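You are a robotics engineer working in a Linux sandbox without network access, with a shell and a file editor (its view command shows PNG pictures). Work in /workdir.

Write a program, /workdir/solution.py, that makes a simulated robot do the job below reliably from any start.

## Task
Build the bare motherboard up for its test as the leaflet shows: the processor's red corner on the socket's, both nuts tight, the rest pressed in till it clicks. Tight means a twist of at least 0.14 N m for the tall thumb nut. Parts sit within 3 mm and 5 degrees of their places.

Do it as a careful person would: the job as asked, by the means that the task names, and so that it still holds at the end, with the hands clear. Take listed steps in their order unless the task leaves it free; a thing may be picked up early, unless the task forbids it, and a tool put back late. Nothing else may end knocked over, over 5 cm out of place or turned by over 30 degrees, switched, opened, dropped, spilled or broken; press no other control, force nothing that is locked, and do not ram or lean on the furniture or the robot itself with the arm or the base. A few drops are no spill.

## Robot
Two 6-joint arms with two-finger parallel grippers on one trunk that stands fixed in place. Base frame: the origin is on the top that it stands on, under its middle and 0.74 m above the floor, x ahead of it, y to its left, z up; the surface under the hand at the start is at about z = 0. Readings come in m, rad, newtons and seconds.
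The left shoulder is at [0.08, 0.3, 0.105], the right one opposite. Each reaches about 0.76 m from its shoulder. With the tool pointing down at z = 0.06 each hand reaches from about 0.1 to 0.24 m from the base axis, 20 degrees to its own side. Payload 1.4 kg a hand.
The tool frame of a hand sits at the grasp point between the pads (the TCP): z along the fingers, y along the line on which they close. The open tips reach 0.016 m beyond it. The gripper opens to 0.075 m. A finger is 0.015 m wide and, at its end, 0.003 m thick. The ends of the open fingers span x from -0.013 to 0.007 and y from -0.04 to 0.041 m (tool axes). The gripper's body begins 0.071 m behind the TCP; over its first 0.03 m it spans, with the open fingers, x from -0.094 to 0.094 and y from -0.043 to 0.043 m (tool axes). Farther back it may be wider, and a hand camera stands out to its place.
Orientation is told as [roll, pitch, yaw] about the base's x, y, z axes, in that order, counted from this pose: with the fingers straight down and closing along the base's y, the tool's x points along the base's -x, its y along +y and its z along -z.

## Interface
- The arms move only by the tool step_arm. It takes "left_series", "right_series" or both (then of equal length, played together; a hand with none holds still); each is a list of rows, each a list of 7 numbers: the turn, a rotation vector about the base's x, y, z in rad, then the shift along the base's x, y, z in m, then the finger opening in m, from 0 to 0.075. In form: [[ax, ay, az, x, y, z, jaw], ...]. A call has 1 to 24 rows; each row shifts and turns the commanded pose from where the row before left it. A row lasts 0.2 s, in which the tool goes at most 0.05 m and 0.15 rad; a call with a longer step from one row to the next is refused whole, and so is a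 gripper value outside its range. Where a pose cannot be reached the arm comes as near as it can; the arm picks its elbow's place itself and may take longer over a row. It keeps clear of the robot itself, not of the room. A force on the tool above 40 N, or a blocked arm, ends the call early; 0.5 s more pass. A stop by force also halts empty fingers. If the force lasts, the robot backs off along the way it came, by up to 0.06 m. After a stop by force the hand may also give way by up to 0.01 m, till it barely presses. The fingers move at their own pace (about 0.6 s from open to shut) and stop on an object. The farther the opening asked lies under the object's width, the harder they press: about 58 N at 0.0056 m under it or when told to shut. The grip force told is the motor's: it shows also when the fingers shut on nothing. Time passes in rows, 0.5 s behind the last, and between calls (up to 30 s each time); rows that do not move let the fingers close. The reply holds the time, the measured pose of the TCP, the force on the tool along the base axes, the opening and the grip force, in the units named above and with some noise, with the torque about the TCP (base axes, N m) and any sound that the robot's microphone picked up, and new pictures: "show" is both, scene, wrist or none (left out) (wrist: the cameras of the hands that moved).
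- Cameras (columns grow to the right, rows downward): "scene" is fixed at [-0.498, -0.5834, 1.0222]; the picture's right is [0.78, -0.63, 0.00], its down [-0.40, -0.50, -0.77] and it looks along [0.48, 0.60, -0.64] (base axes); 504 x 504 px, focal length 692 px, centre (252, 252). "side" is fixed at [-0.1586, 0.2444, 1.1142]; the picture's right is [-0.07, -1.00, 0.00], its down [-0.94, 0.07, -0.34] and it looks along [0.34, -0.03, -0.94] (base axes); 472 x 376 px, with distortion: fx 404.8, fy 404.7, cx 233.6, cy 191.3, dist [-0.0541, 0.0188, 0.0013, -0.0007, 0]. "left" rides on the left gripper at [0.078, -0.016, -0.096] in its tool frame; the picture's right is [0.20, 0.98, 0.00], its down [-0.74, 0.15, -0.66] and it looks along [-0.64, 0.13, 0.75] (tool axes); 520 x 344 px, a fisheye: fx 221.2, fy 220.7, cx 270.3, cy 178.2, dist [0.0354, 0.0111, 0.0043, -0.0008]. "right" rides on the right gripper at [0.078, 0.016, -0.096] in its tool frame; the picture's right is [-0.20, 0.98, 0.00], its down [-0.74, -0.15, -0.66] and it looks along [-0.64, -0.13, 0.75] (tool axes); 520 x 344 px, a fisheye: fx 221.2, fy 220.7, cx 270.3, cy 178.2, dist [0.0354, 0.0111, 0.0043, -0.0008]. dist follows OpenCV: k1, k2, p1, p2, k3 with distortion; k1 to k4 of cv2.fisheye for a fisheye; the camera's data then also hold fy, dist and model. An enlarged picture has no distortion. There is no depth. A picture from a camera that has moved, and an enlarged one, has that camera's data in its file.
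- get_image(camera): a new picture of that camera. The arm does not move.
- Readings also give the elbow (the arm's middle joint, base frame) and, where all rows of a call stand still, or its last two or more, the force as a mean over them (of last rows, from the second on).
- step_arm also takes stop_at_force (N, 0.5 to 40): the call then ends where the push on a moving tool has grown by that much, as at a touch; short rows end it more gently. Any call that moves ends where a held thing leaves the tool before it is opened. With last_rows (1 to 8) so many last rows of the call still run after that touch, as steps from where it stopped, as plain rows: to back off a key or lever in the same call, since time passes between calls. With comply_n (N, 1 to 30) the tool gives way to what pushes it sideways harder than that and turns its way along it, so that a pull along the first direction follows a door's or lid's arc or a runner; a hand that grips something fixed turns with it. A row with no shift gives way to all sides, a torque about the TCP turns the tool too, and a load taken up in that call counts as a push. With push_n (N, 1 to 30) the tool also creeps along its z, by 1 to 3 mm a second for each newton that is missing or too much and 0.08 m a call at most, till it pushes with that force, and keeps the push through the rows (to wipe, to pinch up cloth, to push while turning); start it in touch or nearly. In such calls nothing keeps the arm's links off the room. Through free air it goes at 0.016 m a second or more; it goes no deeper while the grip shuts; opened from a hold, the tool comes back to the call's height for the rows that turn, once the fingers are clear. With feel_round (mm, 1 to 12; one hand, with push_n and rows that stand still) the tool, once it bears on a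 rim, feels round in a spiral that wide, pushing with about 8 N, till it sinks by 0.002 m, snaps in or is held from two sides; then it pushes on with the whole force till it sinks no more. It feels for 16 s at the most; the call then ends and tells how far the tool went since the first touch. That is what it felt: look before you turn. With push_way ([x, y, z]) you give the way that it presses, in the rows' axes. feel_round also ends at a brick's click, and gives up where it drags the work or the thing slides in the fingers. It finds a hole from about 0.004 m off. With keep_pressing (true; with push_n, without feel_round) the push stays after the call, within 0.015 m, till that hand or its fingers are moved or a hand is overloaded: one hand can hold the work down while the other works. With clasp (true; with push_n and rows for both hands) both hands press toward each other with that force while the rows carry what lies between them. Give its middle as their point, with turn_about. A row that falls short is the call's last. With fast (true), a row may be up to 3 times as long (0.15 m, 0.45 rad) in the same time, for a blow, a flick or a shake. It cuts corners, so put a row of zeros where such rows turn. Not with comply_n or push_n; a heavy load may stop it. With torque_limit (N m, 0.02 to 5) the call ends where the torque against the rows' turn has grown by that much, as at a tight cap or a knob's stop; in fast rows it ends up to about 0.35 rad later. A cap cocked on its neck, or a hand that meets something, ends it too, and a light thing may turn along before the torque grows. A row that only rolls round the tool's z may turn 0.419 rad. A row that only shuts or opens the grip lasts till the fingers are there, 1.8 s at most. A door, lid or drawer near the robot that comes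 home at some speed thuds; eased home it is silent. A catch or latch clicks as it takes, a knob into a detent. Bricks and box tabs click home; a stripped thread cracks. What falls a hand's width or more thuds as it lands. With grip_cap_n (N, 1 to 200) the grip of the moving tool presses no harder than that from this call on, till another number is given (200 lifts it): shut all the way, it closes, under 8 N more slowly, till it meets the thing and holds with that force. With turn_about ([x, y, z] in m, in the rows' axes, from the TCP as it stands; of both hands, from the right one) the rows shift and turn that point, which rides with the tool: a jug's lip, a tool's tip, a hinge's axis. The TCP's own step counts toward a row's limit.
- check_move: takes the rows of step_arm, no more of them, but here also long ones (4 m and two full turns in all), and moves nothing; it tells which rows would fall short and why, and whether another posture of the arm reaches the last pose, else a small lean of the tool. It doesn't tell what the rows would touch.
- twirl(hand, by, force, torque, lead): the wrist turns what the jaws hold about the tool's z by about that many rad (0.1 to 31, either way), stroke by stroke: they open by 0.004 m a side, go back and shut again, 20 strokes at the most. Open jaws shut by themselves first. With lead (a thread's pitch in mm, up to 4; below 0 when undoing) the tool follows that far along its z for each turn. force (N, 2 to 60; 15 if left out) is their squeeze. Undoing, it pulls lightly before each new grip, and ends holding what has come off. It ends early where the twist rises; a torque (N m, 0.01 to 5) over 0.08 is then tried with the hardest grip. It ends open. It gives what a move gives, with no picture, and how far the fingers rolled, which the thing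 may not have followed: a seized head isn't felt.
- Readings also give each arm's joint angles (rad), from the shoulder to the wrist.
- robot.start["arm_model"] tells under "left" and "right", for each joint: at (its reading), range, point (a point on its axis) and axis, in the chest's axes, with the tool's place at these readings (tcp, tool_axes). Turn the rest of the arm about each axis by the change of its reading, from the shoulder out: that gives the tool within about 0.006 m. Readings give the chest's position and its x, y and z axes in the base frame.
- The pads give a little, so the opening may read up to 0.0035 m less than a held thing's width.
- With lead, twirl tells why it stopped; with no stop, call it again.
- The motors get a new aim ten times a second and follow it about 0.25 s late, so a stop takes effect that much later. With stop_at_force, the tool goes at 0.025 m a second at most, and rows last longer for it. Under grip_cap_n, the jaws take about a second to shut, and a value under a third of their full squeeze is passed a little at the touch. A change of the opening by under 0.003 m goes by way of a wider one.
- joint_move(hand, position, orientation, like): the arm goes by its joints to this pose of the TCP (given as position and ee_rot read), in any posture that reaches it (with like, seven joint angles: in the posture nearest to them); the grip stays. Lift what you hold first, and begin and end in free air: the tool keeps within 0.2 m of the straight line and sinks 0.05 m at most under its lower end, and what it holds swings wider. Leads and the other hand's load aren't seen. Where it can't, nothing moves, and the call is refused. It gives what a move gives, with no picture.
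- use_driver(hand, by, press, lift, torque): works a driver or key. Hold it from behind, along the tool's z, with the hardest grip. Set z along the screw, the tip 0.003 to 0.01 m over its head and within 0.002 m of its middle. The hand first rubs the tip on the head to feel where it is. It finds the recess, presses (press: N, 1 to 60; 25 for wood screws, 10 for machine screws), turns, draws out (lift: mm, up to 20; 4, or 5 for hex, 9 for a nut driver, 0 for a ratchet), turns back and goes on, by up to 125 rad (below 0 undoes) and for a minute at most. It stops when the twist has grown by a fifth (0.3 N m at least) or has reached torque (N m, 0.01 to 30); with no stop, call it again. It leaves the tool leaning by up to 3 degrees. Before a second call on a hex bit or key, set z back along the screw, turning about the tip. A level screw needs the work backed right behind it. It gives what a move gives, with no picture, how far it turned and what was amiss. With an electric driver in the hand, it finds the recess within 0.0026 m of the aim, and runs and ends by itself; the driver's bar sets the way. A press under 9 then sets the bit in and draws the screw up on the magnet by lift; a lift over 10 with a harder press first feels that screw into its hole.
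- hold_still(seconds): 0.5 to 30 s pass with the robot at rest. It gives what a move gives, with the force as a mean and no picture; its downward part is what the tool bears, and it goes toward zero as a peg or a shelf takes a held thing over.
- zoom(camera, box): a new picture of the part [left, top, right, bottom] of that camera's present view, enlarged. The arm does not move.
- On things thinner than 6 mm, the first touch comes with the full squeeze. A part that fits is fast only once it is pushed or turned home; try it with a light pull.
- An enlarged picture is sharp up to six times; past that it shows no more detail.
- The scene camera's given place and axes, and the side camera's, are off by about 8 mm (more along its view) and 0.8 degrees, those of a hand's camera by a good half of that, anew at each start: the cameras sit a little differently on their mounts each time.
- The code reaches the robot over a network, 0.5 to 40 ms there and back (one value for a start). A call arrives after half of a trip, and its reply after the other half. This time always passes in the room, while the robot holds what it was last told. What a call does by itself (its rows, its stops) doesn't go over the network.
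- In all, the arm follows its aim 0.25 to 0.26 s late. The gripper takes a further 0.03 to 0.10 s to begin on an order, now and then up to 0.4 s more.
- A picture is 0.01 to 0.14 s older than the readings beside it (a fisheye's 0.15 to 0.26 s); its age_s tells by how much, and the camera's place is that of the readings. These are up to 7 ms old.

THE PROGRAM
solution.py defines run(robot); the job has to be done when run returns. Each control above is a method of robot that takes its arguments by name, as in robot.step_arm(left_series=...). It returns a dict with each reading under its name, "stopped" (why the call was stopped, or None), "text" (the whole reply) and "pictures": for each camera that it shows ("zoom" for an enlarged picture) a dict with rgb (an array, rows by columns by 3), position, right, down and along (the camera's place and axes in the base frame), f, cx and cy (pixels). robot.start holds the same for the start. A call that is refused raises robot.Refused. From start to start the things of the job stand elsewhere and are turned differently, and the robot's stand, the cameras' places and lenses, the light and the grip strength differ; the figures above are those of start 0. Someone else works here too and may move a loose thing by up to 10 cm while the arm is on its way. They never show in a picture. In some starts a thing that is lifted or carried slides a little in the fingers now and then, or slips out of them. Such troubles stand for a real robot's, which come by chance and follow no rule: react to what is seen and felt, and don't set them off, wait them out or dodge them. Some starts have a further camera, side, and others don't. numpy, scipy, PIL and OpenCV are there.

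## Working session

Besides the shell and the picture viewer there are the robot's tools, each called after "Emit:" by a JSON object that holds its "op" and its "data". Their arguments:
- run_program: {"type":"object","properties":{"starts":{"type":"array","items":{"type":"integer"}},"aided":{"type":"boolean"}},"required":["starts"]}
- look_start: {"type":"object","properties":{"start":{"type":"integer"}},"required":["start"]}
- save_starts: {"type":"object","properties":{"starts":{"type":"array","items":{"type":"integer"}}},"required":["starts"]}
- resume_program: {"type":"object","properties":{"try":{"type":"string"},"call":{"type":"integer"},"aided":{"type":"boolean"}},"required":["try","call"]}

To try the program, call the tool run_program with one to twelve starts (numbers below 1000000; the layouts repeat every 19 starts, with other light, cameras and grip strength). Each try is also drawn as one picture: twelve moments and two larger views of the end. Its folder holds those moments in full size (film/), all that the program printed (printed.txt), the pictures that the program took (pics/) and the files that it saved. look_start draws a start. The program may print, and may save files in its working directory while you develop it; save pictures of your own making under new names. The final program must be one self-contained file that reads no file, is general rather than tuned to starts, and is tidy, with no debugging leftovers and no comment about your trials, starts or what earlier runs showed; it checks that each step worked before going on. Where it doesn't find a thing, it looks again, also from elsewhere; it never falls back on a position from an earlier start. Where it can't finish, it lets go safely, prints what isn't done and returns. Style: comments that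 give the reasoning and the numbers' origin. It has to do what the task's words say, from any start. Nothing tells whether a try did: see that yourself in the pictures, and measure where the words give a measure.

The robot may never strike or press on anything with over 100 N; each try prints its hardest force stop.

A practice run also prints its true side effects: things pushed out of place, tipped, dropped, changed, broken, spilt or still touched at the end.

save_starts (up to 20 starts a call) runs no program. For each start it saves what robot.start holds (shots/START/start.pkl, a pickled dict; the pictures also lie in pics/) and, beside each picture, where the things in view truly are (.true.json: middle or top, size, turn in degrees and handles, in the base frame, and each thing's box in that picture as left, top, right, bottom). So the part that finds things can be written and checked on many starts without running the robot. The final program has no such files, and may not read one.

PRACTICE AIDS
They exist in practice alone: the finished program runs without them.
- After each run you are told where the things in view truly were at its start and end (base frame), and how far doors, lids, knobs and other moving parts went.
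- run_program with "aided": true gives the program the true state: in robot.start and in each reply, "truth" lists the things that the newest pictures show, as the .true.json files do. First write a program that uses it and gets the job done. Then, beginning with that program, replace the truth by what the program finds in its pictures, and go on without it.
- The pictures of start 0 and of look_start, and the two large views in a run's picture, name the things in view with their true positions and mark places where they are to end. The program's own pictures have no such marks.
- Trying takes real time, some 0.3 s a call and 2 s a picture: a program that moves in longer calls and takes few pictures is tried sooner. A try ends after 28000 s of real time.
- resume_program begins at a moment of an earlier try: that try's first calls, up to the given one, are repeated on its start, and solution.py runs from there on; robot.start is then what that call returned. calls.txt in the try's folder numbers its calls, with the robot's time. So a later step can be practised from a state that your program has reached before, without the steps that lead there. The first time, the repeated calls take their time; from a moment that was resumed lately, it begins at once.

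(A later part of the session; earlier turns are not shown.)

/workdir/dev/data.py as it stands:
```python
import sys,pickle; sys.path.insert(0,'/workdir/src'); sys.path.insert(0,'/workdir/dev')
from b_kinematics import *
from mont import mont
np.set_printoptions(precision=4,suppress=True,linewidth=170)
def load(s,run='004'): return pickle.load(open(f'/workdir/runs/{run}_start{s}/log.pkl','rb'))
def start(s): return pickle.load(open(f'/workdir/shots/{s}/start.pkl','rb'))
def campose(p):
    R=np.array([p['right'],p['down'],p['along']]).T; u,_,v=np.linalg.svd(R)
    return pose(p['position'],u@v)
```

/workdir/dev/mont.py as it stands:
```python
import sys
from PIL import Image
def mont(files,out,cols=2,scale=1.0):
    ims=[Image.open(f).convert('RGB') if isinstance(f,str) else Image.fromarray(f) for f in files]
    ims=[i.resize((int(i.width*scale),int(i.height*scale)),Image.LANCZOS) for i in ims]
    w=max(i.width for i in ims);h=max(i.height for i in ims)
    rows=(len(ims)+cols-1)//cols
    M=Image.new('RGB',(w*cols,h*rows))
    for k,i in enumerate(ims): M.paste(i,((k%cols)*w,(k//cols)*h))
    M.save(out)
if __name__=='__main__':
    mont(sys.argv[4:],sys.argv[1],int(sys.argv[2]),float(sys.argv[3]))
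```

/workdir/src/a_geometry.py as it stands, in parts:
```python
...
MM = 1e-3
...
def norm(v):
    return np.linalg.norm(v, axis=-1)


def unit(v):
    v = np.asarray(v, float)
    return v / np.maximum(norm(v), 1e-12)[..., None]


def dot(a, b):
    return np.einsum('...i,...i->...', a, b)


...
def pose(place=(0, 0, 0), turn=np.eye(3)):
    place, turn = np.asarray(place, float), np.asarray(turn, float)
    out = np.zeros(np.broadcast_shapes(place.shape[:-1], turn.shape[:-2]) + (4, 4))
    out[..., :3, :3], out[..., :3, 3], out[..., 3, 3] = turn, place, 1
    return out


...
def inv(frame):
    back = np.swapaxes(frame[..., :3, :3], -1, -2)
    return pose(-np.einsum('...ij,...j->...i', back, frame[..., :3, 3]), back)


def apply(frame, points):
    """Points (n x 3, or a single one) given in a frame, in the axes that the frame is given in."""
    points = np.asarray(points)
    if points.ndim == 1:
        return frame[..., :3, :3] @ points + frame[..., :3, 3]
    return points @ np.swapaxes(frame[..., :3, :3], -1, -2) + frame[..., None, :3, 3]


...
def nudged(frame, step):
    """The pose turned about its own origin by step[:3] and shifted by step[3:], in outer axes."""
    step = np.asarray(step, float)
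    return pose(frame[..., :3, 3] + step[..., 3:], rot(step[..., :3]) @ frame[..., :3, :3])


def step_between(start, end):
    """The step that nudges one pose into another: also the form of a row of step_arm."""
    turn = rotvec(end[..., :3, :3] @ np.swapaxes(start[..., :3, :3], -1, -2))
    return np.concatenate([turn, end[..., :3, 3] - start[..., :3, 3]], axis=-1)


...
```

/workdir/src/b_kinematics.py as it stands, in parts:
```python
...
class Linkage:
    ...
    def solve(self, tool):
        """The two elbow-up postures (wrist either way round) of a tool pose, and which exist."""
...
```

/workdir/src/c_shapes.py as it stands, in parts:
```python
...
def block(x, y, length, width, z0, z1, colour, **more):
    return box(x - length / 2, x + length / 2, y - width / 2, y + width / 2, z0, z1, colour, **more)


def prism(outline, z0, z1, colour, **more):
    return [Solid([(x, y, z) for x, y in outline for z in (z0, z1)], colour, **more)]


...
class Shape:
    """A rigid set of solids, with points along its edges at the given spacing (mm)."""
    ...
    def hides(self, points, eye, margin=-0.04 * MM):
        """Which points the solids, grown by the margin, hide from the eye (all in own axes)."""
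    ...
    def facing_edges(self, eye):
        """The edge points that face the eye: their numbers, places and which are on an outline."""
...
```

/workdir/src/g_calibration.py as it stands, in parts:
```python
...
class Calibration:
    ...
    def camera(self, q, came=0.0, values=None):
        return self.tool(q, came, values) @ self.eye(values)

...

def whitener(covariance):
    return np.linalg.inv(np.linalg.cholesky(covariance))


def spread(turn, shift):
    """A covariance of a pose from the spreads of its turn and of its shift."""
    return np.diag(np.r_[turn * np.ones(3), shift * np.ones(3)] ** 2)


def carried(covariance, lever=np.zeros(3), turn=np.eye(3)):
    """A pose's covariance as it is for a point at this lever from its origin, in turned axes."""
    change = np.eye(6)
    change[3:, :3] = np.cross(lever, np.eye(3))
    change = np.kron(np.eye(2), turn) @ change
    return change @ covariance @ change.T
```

View /tmp/m.png

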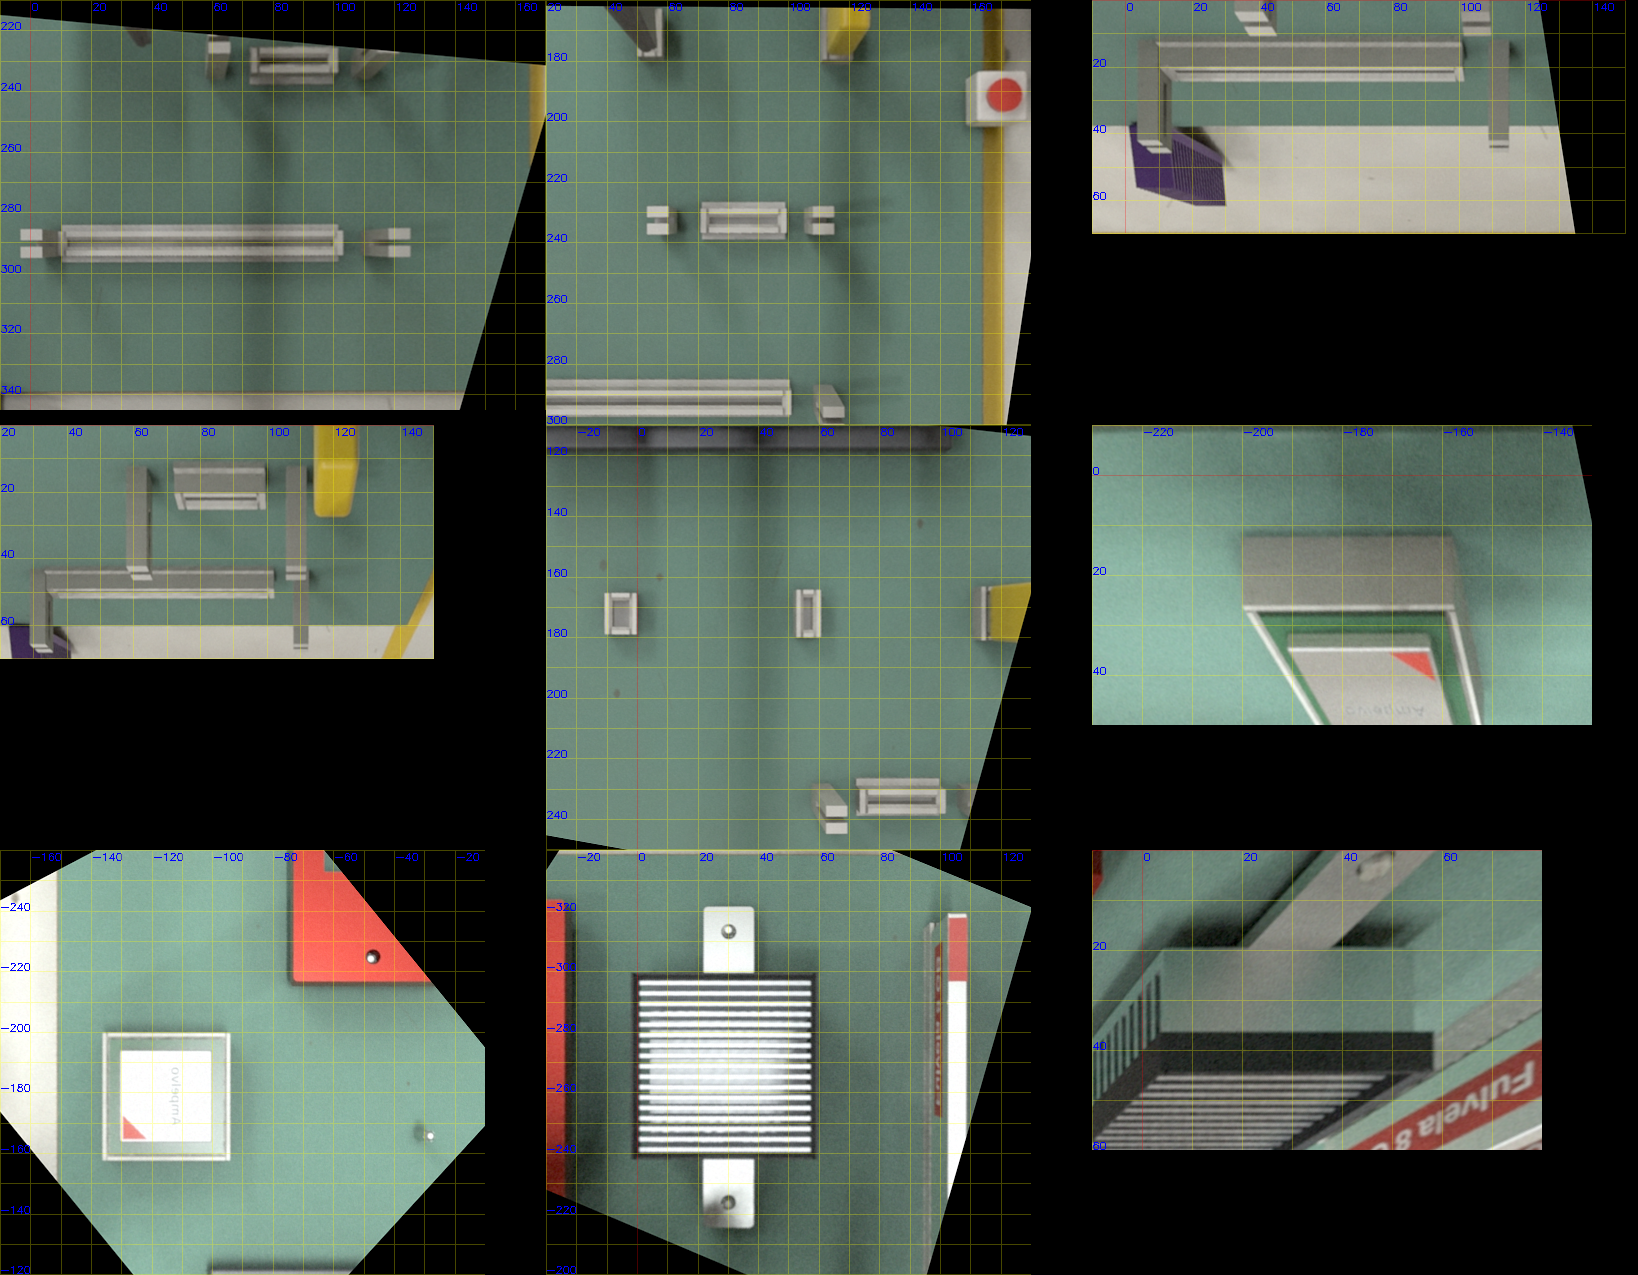

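```bash
cd /workdir; python3 - <<'E'
import re
s=open('src/g_calibration.py').read()
i=s.index('def whitener')
tail=s[i:]
open('src/g_calibration.py','w').write(s[:i].rstrip()+'\n')
open('src/a_geometry.py','a').write('\n\n'+tail)
E
cat > src/h_edges.py <<'E'
from g_calibration import *


# ---------------------------------------------------------------------------------------------
# Measuring: a shape's edges are fitted to the edges in a picture.
# ---------------------------------------------------------------------------------------------

class View:
    """An enlarged picture with its camera's pose in the world and that pose's covariance.

    `blockers` lists the (shape, pose) of known things that may stand in front of what is sought."""

    def __init__(self, picture, camera, doubt, blockers=()):
        self.rgb, self.f = picture['rgb'], picture['f']
        self.centre = np.array([picture['cx'], picture['cy']]) - 0.5
        self.size = np.array(self.rgb.shape[1::-1])
        self.camera, self.doubt, self.blockers = camera, doubt, list(blockers)
        self.smooth = cv2.GaussianBlur(self.rgb.astype(np.float32), (0, 0), 0.8)
        # Most of a picture is plain, so its median slope is the slope of its grain.
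        self.grain = float(np.median(norm(self.smooth[2::7, ::7] - self.smooth[:-2:7, ::7]))) / 2

    @property
    def eye(self):
        return self.camera[:3, 3]

    def pixels(self, points):
        local = (points - self.eye) @ self.camera[:3, :3]
        return self.centre + self.f * local[..., :2] / np.maximum(local[..., 2:], 1e-3)

    def holds(self, pixels, border=3):
        return ((pixels > border) & (pixels < self.size - 1 - border)).all(-1)

    def blocked(self, points, margin=0.5 * MM):
        hidden = np.zeros(len(points), bool)
        for shape, frame in self.blockers:
            back = inv(frame)
            hidden |= shape.hides(apply(back, points), apply(back, self.eye), margin)
        return hidden

    def edges_of(self, shape, frame, most):
        """Visible edge points: their numbers, pixels, normals in the picture, and how many pixels
        a step of the pose moves each along its normal."""
        eye = apply(inv(frame), self.eye)
        index, points, _ = shape.facing_edges(eye)
        points = apply(frame, points)
        pixels = self.pixels(points)
        keep = np.flatnonzero(self.holds(pixels))[:3 * most]
        keep = keep[~shape.hides(shape.edge_points[index[keep]], eye)]
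        keep = keep[~self.blocked(points[keep])][:most]
        index, points, pixels = index[keep], points[keep], pixels[keep]
        across = np.cross(points - self.eye, shape.edge_ways[index] @ frame[:3, :3].T)
        normals = across @ self.camera[:3, :2]
        depth = (points - self.eye) @ self.camera[:3, 2]
        across *= (self.f / depth / norm(normals))[:, None]
        return index, pixels, unit(normals), np.c_[np.cross(points - frame[:3, 3], across), across]

    def steps_near(self, pixels, normals, reach):
        """The clearest steps of colour along each normal: their offsets and clearness (0 to 1)."""
        offsets = np.arange(-reach - 2, reach + 3)
        line = pixels[:, None] + normals[:, None] * offsets[:, None]
        along = normals[:, None, ::-1] * [1, -1]
        left, middle, right = (cv2.remap(self.smooth, (line + k * along).astype(np.float32), None,
                                         cv2.INTER_LINEAR, borderMode=cv2.BORDER_REPLICATE)
                               for k in (-2, 0, 2))
        profile = (left + middle + right) / 3
        # A slope along the edge belongs to some other edge that crosses it.
        slope = norm(profile[:, 2:] - profile[:, :-2]) / 2 - norm(left - right)[:, 1:-1] / 6
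        before, here, after = slope[:, :-2], slope[:, 1:-1], slope[:, 2:]
        faint = 1.5 * self.grain + 0.015 * (norm(profile[:, 2:-2]) + 20)
        clear = np.where((here > before) & (here >= after), np.maximum(here, 0) / faint, 0) ** 2
        exact = offsets[2:-2] + 0.5 * (before - after) / np.minimum(before + after - 2 * here, -1e-6)
        best = np.argsort(-clear, 1)[:, :3 + reach // 8]
        clear = np.take_along_axis(clear, best, 1)
        return np.where(clear > 0, np.take_along_axis(exact, best, 1), 0), clear / (clear + 1)


def nearest_steps(offsets, clear, expected, width):
    """For each edge point, the offset of the picture's step near the expected one, and its weight."""
    weights = clear * np.exp(-0.5 * ((offsets - expected[..., None]) / width) ** 2)
    total = weights.sum(-1)
    return (weights * offsets).sum(-1) / (total + 1e-9), total / (total + 0.15)


def fit_edges(view, shape, guess, doubt, tries=40, most=400):
    """The shape's pose as this view has it, its covariance, and the share of edges that were found.

    The search begins as wide as the doubt, from many random poses, and narrows down."""
    prior, frame = np.linalg.inv(doubt), guess
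    starts = np.random.default_rng(0).multivariate_normal(np.zeros(6), doubt, tries + 1)
    starts[0] = 0
    reaches = None
    while reaches != []:
        _, pixels, normals, slopes = view.edges_of(shape, frame, most)
        if len(pixels) < 20:
            return guess, doubt, 0.0
        if reaches is None:
            widest = np.clip(3 * np.sqrt(dot(slopes @ doubt, slopes).mean()), 5, 64)
            reaches = [int(widest / 2.5 ** k) for k in range(4) if widest / 2.5 ** k >= 5] + [4, 3]
        reach = reaches.pop(0)
        offsets, clear = view.steps_near(pixels, normals, reach)
        pull = prior @ step_between(guess, frame)
        products = (slopes[:, :, None] * slopes[:, None]).reshape(len(slopes), -1)
        # Points of one edge share their errors: all together count as some 40 free ones.
        share = min(1.0, 40 / len(slopes))
        steps = starts
        for width in np.geomspace(max(reach / (4 if len(starts) > 1 else 2.5), 1), max(reach / 12, 0.9), 7):
            found, weights = nearest_steps(offsets, clear, steps @ slopes.T, width)
            scaled = weights * share / (0.6 * width) ** 2
            normal = (scaled @ products).reshape(-1, 6, 6) + prior
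            steps = np.linalg.solve(normal, ((scaled * found) @ slopes - pull)[..., None])[..., 0]
        best = np.argmax(weights.mean(1) - 0.002 * dot(steps @ prior, steps))
        frame, starts = nudged(frame, steps[best]), starts[:1]
    return frame, np.linalg.inv(normal[best]), weights[best].mean() / 0.87


def measure(views, shape, guess, doubt, tries=40):
    """A pose from several views, each trusted only as far as its camera's pose is known."""
    frame, qualities = guess, []
    for view in views:
        loose = doubt + carried(view.doubt, frame[:3, 3] - view.eye)
        seen, left, quality = fit_edges(view, shape, frame, loose, tries)
        qualities.append(quality)
        if quality > 0.25:
            gain = doubt @ np.linalg.inv(loose)
            frame = nudged(frame, gain @ step_between(frame, seen))
            doubt = doubt - gain @ (loose - left) @ gain.T
    return frame, (doubt + doubt.T) / 2, np.array(qualities)
E
cat > dev/pcal.py <<'E'
from data import *
from h_edges import *
import json,glob
class Par(dict):
    def __call__(s,n,v): return s.setdefault(n,float(v))
def draw(v,m,F,scale=1,gamma=.6,im=None,col=(255,0,255)):
    if im is None: im=cv2.resize(((v.rgb/255)**gamma*255).astype(np.uint8),None,fx=scale,fy=scale,interpolation=cv2.INTER_CUBIC)
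    for u in v.edges_of(m,F,1500)[1]:
        u=np.round((u+.5)*scale-.5).astype(int); im[u[1]:u[1]+1+(scale>1),u[0]:u[0]+1+(scale>1)]=col
    return im
def crop(v,m,F,size=400,gamma=.6,pad=12,over=True):
    uv=v.pixels(apply(F,m.corners)); c=(uv.min(0)+uv.max(0))/2; h=min((uv.max(0)-uv.min(0)).max()/2+pad,330); s=size/(2*h)
    A=np.array([[s,0,-(c[0]-h)*s],[0,s,-(c[1]-h)*s]]); im=cv2.warpAffine(((v.rgb/255)**gamma*255).astype(np.uint8),A,(size,size),flags=cv2.INTER_CUBIC)
    if over:
      for u in v.edges_of(m,F,500)[1]:
        u=np.round(u*s+A[:,2]-.5).astype(int)
        if u.min()>=0: im[u[1]:u[1]+2,u[0]:u[0]+2]=(255,0,255)
    return im
def bary(m):
    out=np.zeros((len(m.edge_points),len(m.corners))); o=0
    for k,s in enumerate(m.solids):
        ii=np.flatnonzero(m.edge_solids==k); d=s.corners[None]-m.edge_points[ii,None]; t=dot(d,m.edge_ways[ii,None]); off=norm(d-t[...,None]*m.edge_ways[ii,None])
        a=np.where(t<0,off,9).argmin(1); b=np.where(t>0,off,9).argmin(1); r=np.arange(len(ii)); f=-t[r,a]/(t[r,b]-t[r,a])
        out[ii,o+a]=1-f; out[ii,o+b]=f; o+=len(s.corners)
    return out
def pcal(make,p,items,spacing=.6,rounds=(12,8,6,4,4,3,3),prior=2.,most=700,doubt=None,minq=.3):
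    """items: [view, frame, (args)]; frames are refitted"""
    doubt=spread(.02,.002) if doubt is None else doubt
    keys=sorted({tuple(it[2:]) for it in items}); [make(p,*k) for k in keys]; names=list(p); p0=np.array([p[n] for n in names]); F0=[it[1] for it in items]
    for R in rounds:
        H=np.zeros((len(names),)*2); b=np.zeros(len(names)); qs=[]
        for key in keys:
            m=Shape(make(p,*key),spacing); W=bary(m); D=[]
            for n in names:
                p2=Par(p); p2[n]+=.01; D.append(W@(np.concatenate([s.corners for s in make(p2,*key)])-m.corners)/.01)
            D=np.stack(D,-1)
            for it,f0 in zip(items,F0):
                if tuple(it[2:])!=key: continue
                v=it[0]; it[1],_,q=fit_edges(v,m,it[1],doubt*.1,tries=0,most=most); F=it[1]; qs.append(q)
                idx,uv,nrm,J=v.edges_of(m,F,most)
                if len(idx)<20 or (q<minq and R<6): continue
                off,st=v.steps_near(uv,nrm,R); tg,w=nearest_steps(off,st,np.zeros(len(off)),R/2.5)
                A=np.einsum('ni,nip->np',J[:,3:]@F[:3,:3],D[idx]); Pi=np.linalg.inv(doubt)
                Hp=np.linalg.inv((J.T*w)@J+Pi); C=(A.T*w)@J
                H+=(A.T*w)@A-C@Hp@C.T; b+=(A.T*w)@tg-C@Hp@((J.T*w)@tg-Pi@step_between(f0,F))
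        x=np.array([p[n] for n in names]); H+=np.eye(len(x))/prior**2*4; x=x+np.linalg.solve(H,b-(x-p0)/prior**2*4)
        for n,v in zip(names,x): p[n]=v
    sd=np.sqrt(np.diag(np.linalg.inv(H))); print('quality',np.round(np.percentile(qs,[0,25,50,100]),2),len(qs))
    print(' '.join(f"{n}={p[n]:.2f}{'?' if s>.3 else ''}" for n,s in zip(names,sd)))
    return p
BY={0:.275,9:.275,10:.275,4:.175,14:.175,15:.175,12:.125,17:.125,11:-.025,13:-.025,16:-.025,7:-.075}
def board_at(s): return np.array([.28 if s%19==7 else .33,BY.get(s%19,.075),0])
def truth(s):
    th={}
    for f in glob.glob(f'/workdir/shots/{s%19}/pics/*.true.json'):
        for t in json.load(open(f))['things']: th[(t['name'],tuple(t['centre']))]=dict(t,at=np.array(t['centre'])-board_at(s))
    return list(th.values())
def all_views(maxq=2):
    out=[]
    for run,ss in (('004',(0,1,2,3,12,16)),('005',(9,13))):
        P=pickle.load(open(f'/workdir/dev/poses{run}.pkl','rb'))
        for s in ss:
            for i,e in enumerate(load(s,run)):
                if P[s,i][1]<=maxq: out.append((s,i,e,P[s,i][0],P[s,i][1]))
    return out
E
cat > dev/cal_station.py <<'E'
from pcal import *
def make(p):
    S=box(-p('mx0',162),p('mx1',164),-p('my0',340),p('my1',340),0,12,'mat',fillet=1.)
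    S+=block(p('gx',56),p('gy',290),p('gl',90),p('gw',8.5),12,p('gh',22),'metal')
    S+=block(p('nx',85),p('ny',232),p('nl',27),p('gw',8.5),12,p('gh',22),'metal')
    for n,x,y in (('a',8,'gy'),('b',112,'gy'),('c',61,'ny'),('d',109,'ny')): S+=block(p('post'+n,x),p[y],p('pl',6),p('pw',8.4),12,p('ph',44),'metal')
    for n,x,l,w in (('s1',-5,10,13),('s2',55,7,15),('s3',115,9.4,17)): S+=block(p(n+'x',x),p('sy',172),p(n+'l',l),p(n+'w',w),12,p('sh',21),'metal')
    S+=block(p('cx',-115),p('cy',-178),p('cw',42),p('cw',42),12,p('ch',26.5),'metal')
    for x in (p('m1',96.5),p('m2',138.5)): S+=block(x,p('my',-245),p('mw',6),p('ml',138.5),12,p('mh',21),'metal')
    for x in (p('p1',-33),p('p2',15)): S+=rod(x,p('py',-167),4,12,p('pinh',22),'metal')
    S+=block(0,0,p('stl',202),p('stw',240),12,p('sth',22),'black',fillet=2.5)
    return S
V=[View(e['zoom'],C,None) for s,i,e,C,q in all_views() if e['tag']=='holder']
p=Par(); m=Shape(make(p),1)
mont([draw(V[i],m,np.eye(4)) for i in (0,6,15,24,25,26,28,44,47)],'/tmp/m.png',3)
E
cd dev; OMP_NUM_THREADS=1 python3 cal_station.py
```

```text
(no output)
```

View /tmp/m.png

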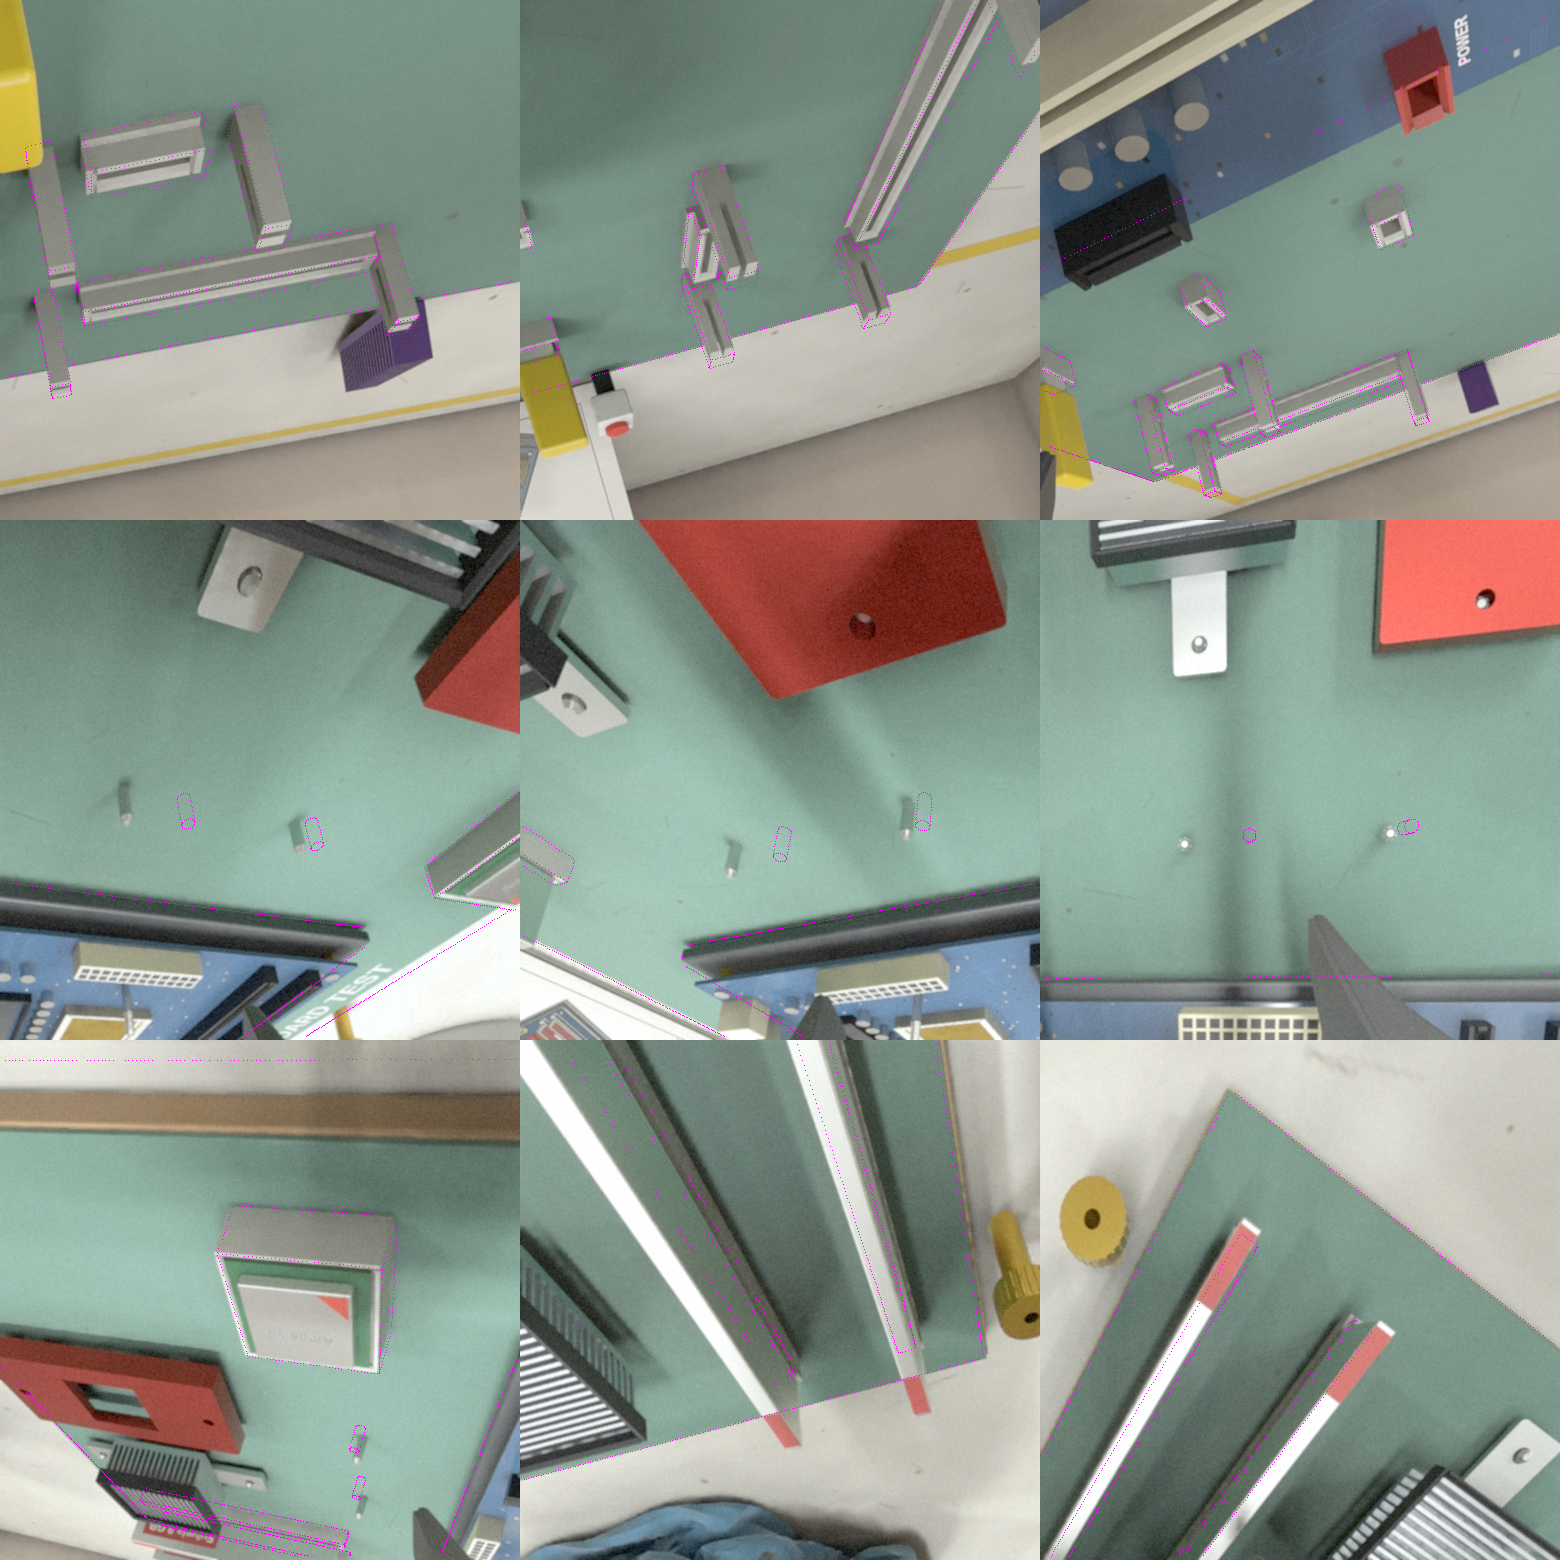

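```bash
cd /workdir/dev; sed -i "s/p('mx0',162)/p('mx0',155)/; s/p('p1',-33),p('p2',15)/p('p1',-29),p('p2',31)/; s/p('py',-167)/p('py',-166)/; s/p('ph',44)/p('ph',42)/; s/p('mx1',164)/p('mx1',165)/" cal_station.py; sed -i '$d' cal_station.py; cat >> cal_station.py <<'E'
pcal(make,p,[[v,np.eye(4)] for v in V],spacing=1,doubt=spread(.001,.0003),minq=.1)
E
OMP_NUM_THREADS=1 python3 cal_station.py
python3 - <<'E'
from pcal import *
A=all_views(3); g=lambda im:((im/255)**.6*255).astype(np.uint8)
def pick(tag,n): 
    l=[e for s,i,e,C,q in A if e['tag']==tag]; return [g(e['zoom']['rgb']) for e in l][:n]
mont(pick('graphics card',18)+pick('network card',18),'/tmp/m.png',6,.55)
E
```

```text
quality [0.39 0.69 0.79 0.99] 52
mx0=155.19 mx1=165.05 my0=340.37 my1=340.08 gx=55.64 gy=290.54 gl=90.17 gw=7.79 gh=20.25 nx=85.57 ny=232.45 nl=27.26 posta=7.07 pl=6.08 pw=8.05 ph=42.22 postb=111.58 postc=60.60 postd=108.64 s1x=-4.40 sy=172.48 s1l=10.13 s1w=13.19 sh=20.25 s2x=55.63 s2l=7.67 s2w=15.16 s3x=115.51 s3l=9.49 s3w=17.14 cx=-115.82 cy=-177.67 cw=41.39 ch=26.77 m1=97.89 m2=140.20 my=-245.59 mw=5.94 ml=139.07 mh=21.43 p1=-26.94 p2=33.22 py=-165.17 pinh=23.16 stl=203.29 stw=241.41 sth=21.86
```

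View /tmp/m.png

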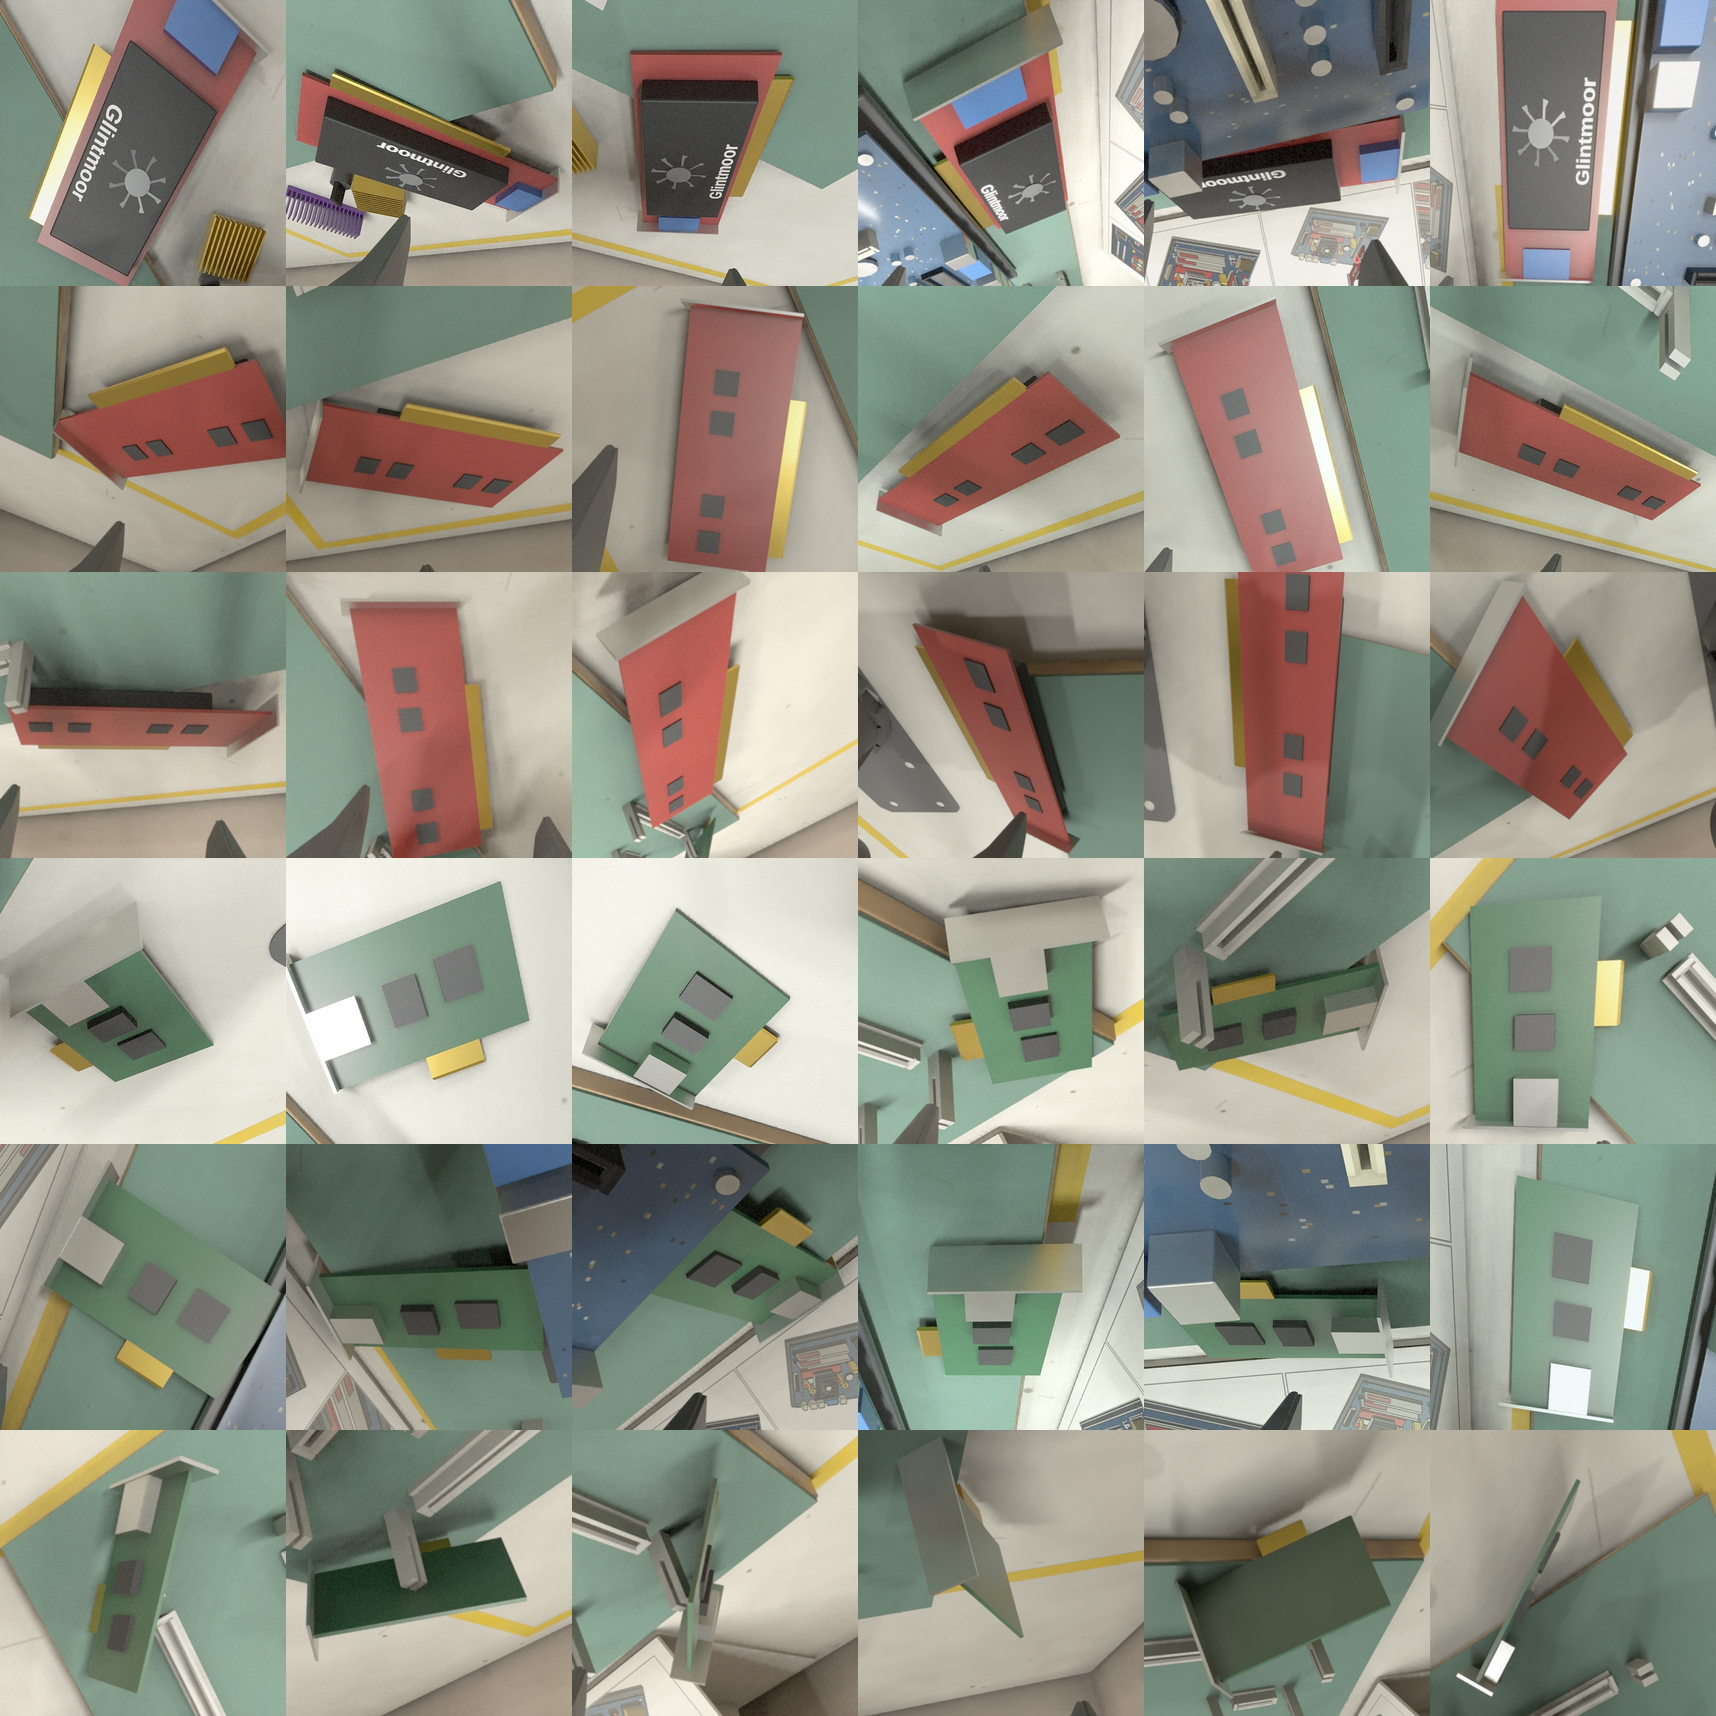

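```bash
cd /workdir/dev; cat > cal_parts.py <<'E'
from pcal import *
def fins(n,length,width,t,z0,z1,col):
    return sum((block(0,y,length,t,z0,z1,col) for y in np.linspace(-(width-t)/2,(width-t)/2,n)),[])
def rounded(l,w,r):
    a=np.linspace(0,np.pi/2,4); return [(sx*(l/2-r+r*np.cos(t)),sy*(w/2-r+r*np.sin(t))) for sx in(1,-1) for sy in(1,-1) for t in a]
M={}
M['test processor']=lambda p:block(0,0,38,38,0,p('t',2),'green')+block(0,0,p('lid',30),p('lid',30),p('t',2),6,'metal')+prism([(-p('c',14),p('c',14)),(-p('c',14),p('d',6)),(-p('d',6),p('c',14))],6,6.1,'red')
def frame(p):
    w=p('win',31); l=p('l',52); b=p('b',104); k=p('k',46); z=p('z',6); z0=p('z0',0); S=[]
    for s in (1,-1):
        S+=box(-l/2,l/2,s*k/2,s*b/2,z0,9,'red')+box(s*k/2,s*l/2,-k/2,k/2,z0,9,'red')+rod(0,s*p('hy',44),p('hd',5),8.9,9.05,'black')
    return S+rim(0,0,k,k,(k-w)/2,z,9,'red')
M['socket frame']=frame
M['heat sink cooler']=lambda p:block(0,0,30,30,0,p('e0',5),'metal')+block(0,0,p('ew',16),p('el',104),p('e0',5),p('e1',8),'metal')+block(0,0,p('bx',50),p('by',50),p('b0',7.5),p('b1',11),'metal')+fins(16,p('bx',50),p('fy',50),p('t',1.4),p('b1',11),p('f1',28),'metal')+rim(0,0,p('r',54),p('r',54),p('wall',1.8),p('r0',25),32,'black')+rod(0,44,p('hd',5),6,p('e1',8)+.05,'black')+rod(0,-44,p('hd',5),6,p('e1',8)+.05,'black')
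M['tall thumb nut']=lambda p:rod(0,0,p('d',9),p('z0',0),p('z1',27),'gold')+rod(0,0,p('D',18),p('z1',27),37,'gold')+rod(0,0,p('h',4.4),36,37.05,'black')
M['clip-on fan']=lambda p:prism(rounded(p('w',50),p('w',50),p('r',4)),p('z0',0),15,'black')+rod(0,0,p('hub',14),14,p('hz',15.1),'white')
M['silver memory stick']=lambda p:block(0,0,1.6,133,0,8,'green')+block(0,0,p('t',6),p('l',133),p('z0',8),34,'metal')+box(-p('t',6)/2-.05,p('t',6)/2+.05,p('a',-60),p('b',-10),p('c',14),p('d',28),'red')+box(-p('mt',2.7),p('mt',2.7),p('e',-65),p('f',-47),33,34.05,'red')
M['square heat sink']=lambda p:block(0,0,p('w',32),p('l',32),p('z0',0),p('b',3),'gold')+fins(11,p('w',32),p('l',32),p('t',1.3),p('b',3),17,'gold')
M['long heat sink']=lambda p:block(0,0,p('w',14),p('l',56),p('z0',0),p('b',3),'purple')+fins(19,p('w',14),p('l',56),p('t',1.2),p('b',3),22,'purple')
M['boot stick']=lambda p:block(0,0,p('a',4.5),p('b',12),0,p('z',12),'metal')+block(0,0,p('c',8),p('d',17),p('z',12),44,'gold',fillet=1.5)
M['start button plug']=lambda p:block(0,0,p('a',5),p('b',8),p('z0',0),p('z',14),'black')+block(0,0,p('c',15),p('c',15),p('z',14),p('z2',24),'white',fillet=.8)+rod(0,0,p('d',10),p('z2',24),26,'red')
M['buzzer']=lambda p:block(0,0,p('a',2.5),p('b',10),p('z0',0),p('z',14),'black')+rod(0,0,p('d',13),p('z',14),24,'black')+rod(0,0,p('dot',3),23,24.05,'metal')
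M['graphics card']=lambda p:(block(0,0,p('tl',84),p('tt',2.6),0,p('z0',8),'gold')+box(p('x0',-51.5),p('x1',80),-p('h',.8),p('h',.8),p('z0',8),p('z1',63.5),'red')+box(p('x1',80),p('x2',81.2),p('by0',-10),p('by1',10),p('bz0',8),p('bz1',68),'metal')
   +box(p('sx0',-41.5),p('sx1',50.5),p('h',.8),p('sy',10),p('sz0',13),p('sz1',57),'black')+box(p('px0',61),p('x1',80),p('h',.8),p('py',8),p('pz0',20),p('pz1',47),'blue')
   +sum((block(p('c%d'%k,x),-1.3,p('cw',11),1,p('cz0',37),p('cz1',49),'black') for k,x in enumerate((-37.5,-16.5,27.5,47.5))),[]))
M['network card']=lambda p:(block(0,0,p('tl',21),p('tt',2.6),0,p('z0',8),'gold')+box(p('x0',-29.5),p('x1',46),-p('h',.8),p('h',.8),p('z0',8),p('z1',50),'green')+box(p('x1',46),p('x2',47.2),p('by0',-8),p('by1',8),p('bz0',6),p('bz1',56),'metal')
   +box(p('ax0',-12),p('ax1',2),p('h',.8),p('ay',3),p('az0',22),p('az1',36),'black')+box(p('cx0',9),p('cx1',20),p('h',.8),p('cy',5),p('cz0',20),p('cz1',34),'black')+box(p('px0',30),p('x1',46),p('h',.8),p('py',8),p('pz0',19),p('pz1',33),'metal'))
def hyps(t):
    n=t['name']; y=(t['yaw']+90)*DEG; tl=t['tilt']*DEG
    if 'card' in n and t['tilt']>50: return [rot(Z*a)@rot(X*s*tl) for s in(1,-1) for a in np.arange(0,6.28,.2)],.08
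    if t['tilt']==0: return [rot(Z*y)],.01
    if t['tilt']>45: return [rot(Z*a)@rot(ax*tl) for ax in (X,Y) for a in np.arange(0,6.28,.25)],.08
    return [rot(np.array([np.cos(a),np.sin(a),0])*tl)@rot(Z*y) for a in np.arange(0,6.28,.52)],.05
if __name__=='__main__':
  A=all_views(2); ims=[]
  for n in M:
    if not any(a in n for a in sys.argv[1:]): continue
    p=Par(); m=Shape(M[n](p),.6); items=[]
    for s in sorted({a[0] for a in A}):
        for t in truth(s):
            if t['name']!=n: continue
            V=[View(e['zoom'],C,spread(.002,.0005)) for ss,i,e,C,q in A if ss==s and e['tag'] in(n,'holder') and norm(e['target'][:2]-t['centre'][:2])<(.05 if 'memory' in n else .01)]
            if not V: continue
            Rs,sd=hyps(t); c=[]
            for R in Rs:
                F=pose(t['at']-R@m.middle,R); D=carried(spread(sd,.001),-R@m.middle); F,_,q=measure(V[:4],m,F,D,60); c.append((q.mean(),F))
            q,F=max(c,key=lambda x:x[0]); items+=[[v,measure([v],m,F,spread(.01,.0005))[0]] for v in V]
    print(n); pcal(M[n],p,items,rounds=(20,14,10,8,6,4,4,3,3) if 'card' in n or 'mem' in n else (10,8,6,4,4,3,3),doubt=spread(.02,.001)); m=Shape(M[n](p),.6)
    ims+=[crop(v,m,F,330) for v,F in [items[i] for i in np.linspace(0,len(items)-1,5).astype(int)]]
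  mont(ims,'/tmp/m_%s.png'%sys.argv[1],5)
E
export OMP_NUM_THREADS=1; (python3 cal_parts.py proc frame cooler memory boot > /tmp/a.txt; python3 cal_parts.py nut fan square long button buzzer >> /tmp/a.txt) & python3 cal_parts.py card; wait; cat /tmp/a.txt
```

```text
graphics card
quality [0.48 0.79 0.84 0.96] 15
tl=84.01 tt=1.69 z0=7.98 x0=-52.26 x1=79.93 h=0.22 z1=63.70 x2=79.87 by0=-8.02 by1=8.15 bz0=7.81 bz1=67.56 sx0=-41.80 sx1=49.71 sy=12.00 sz0=14.07 sz1=59.19 px0=61.80 py=6.79 pz0=23.49 pz1=51.47 c0=-37.97 cw=12.27 cz0=35.30 cz1=47.66 c1=-17.92 c2=26.08 c3=46.01
network card
quality [0.21 0.42 0.69 0.87] 15
tl=21.17 tt=0.21 z0=7.67 x0=-30.08 x1=46.07 h=0.02 z1=51.07 x2=46.11 by0=-9.21 by1=7.04 bz0=7.38 bz1=55.03 ax0=-16.13 ax1=0.50 ay=1.62 az0=23.01 az1=37.11 cx0=6.01 cx1=18.06 cy=3.36 cz0=21.10 cz1=35.19 px0=28.06 py=6.39 pz0=19.08 pz1=35.18
test processor
quality [0.71 0.84 0.87 0.94] 10
t=2.31 lid=29.63 c=14.59 d=5.59
socket frame
quality [0.88 0.89 0.94 0.98] 10
win=32.29 l=51.92 b=103.70 k=45.25 z=6.47 z0=-0.08 hy=43.85 hd=4.77
heat sink cooler
quality [0.62 0.7  0.73 0.92] 10
e0=3.96 ew=16.06 el=105.21 e1=6.72 bx=50.81 by=49.65 b0=6.43 b1=10.07 fy=50.25 t=1.49 f1=27.85 r=53.43 wall=1.34 r0=23.89 hd=4.49
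silver memory stick
quality [0.53 0.76 0.82 0.99] 40
t=5.22 l=133.01 z0=8.47 a=-60.31 b=-8.41 c=14.51 d=27.30 mt=2.66 e=-66.65 f=-47.33
boot stick
quality [0.72 0.78 0.8  0.99] 19
a=4.59 b=12.02 z=11.50 c=7.83 d=16.94
tall thumb nut
quality [0.86 0.89 0.93 0.96] 21
d=9.28 z0=0.45 z1=26.17 D=18.10 h=4.57
clip-on fan
quality [0.81 0.84 0.87 0.89] 3
w=49.90 r=3.06 z0=-0.04 hub=14.41 hz=14.89
square heat sink
quality [0.47 0.76 0.9  0.97] 15
w=32.03 l=32.02 z0=0.18 b=3.95 t=1.09
long heat sink
quality [0.81 0.9  0.94 0.98] 15
w=14.01 l=56.03 z0=0.63 b=3.99 t=1.13
start button plug
quality [0.72 0.77 0.82 0.97] 12
a=5.06 b=8.05 z0=-0.28 z=13.51 c=14.93 z2=23.46 d=9.99
buzzer
quality [0.57 0.77 0.89 0.99] 12
a=2.67 b=10.03 z0=0.22 z=13.92 d=13.02 dot=2.50
```

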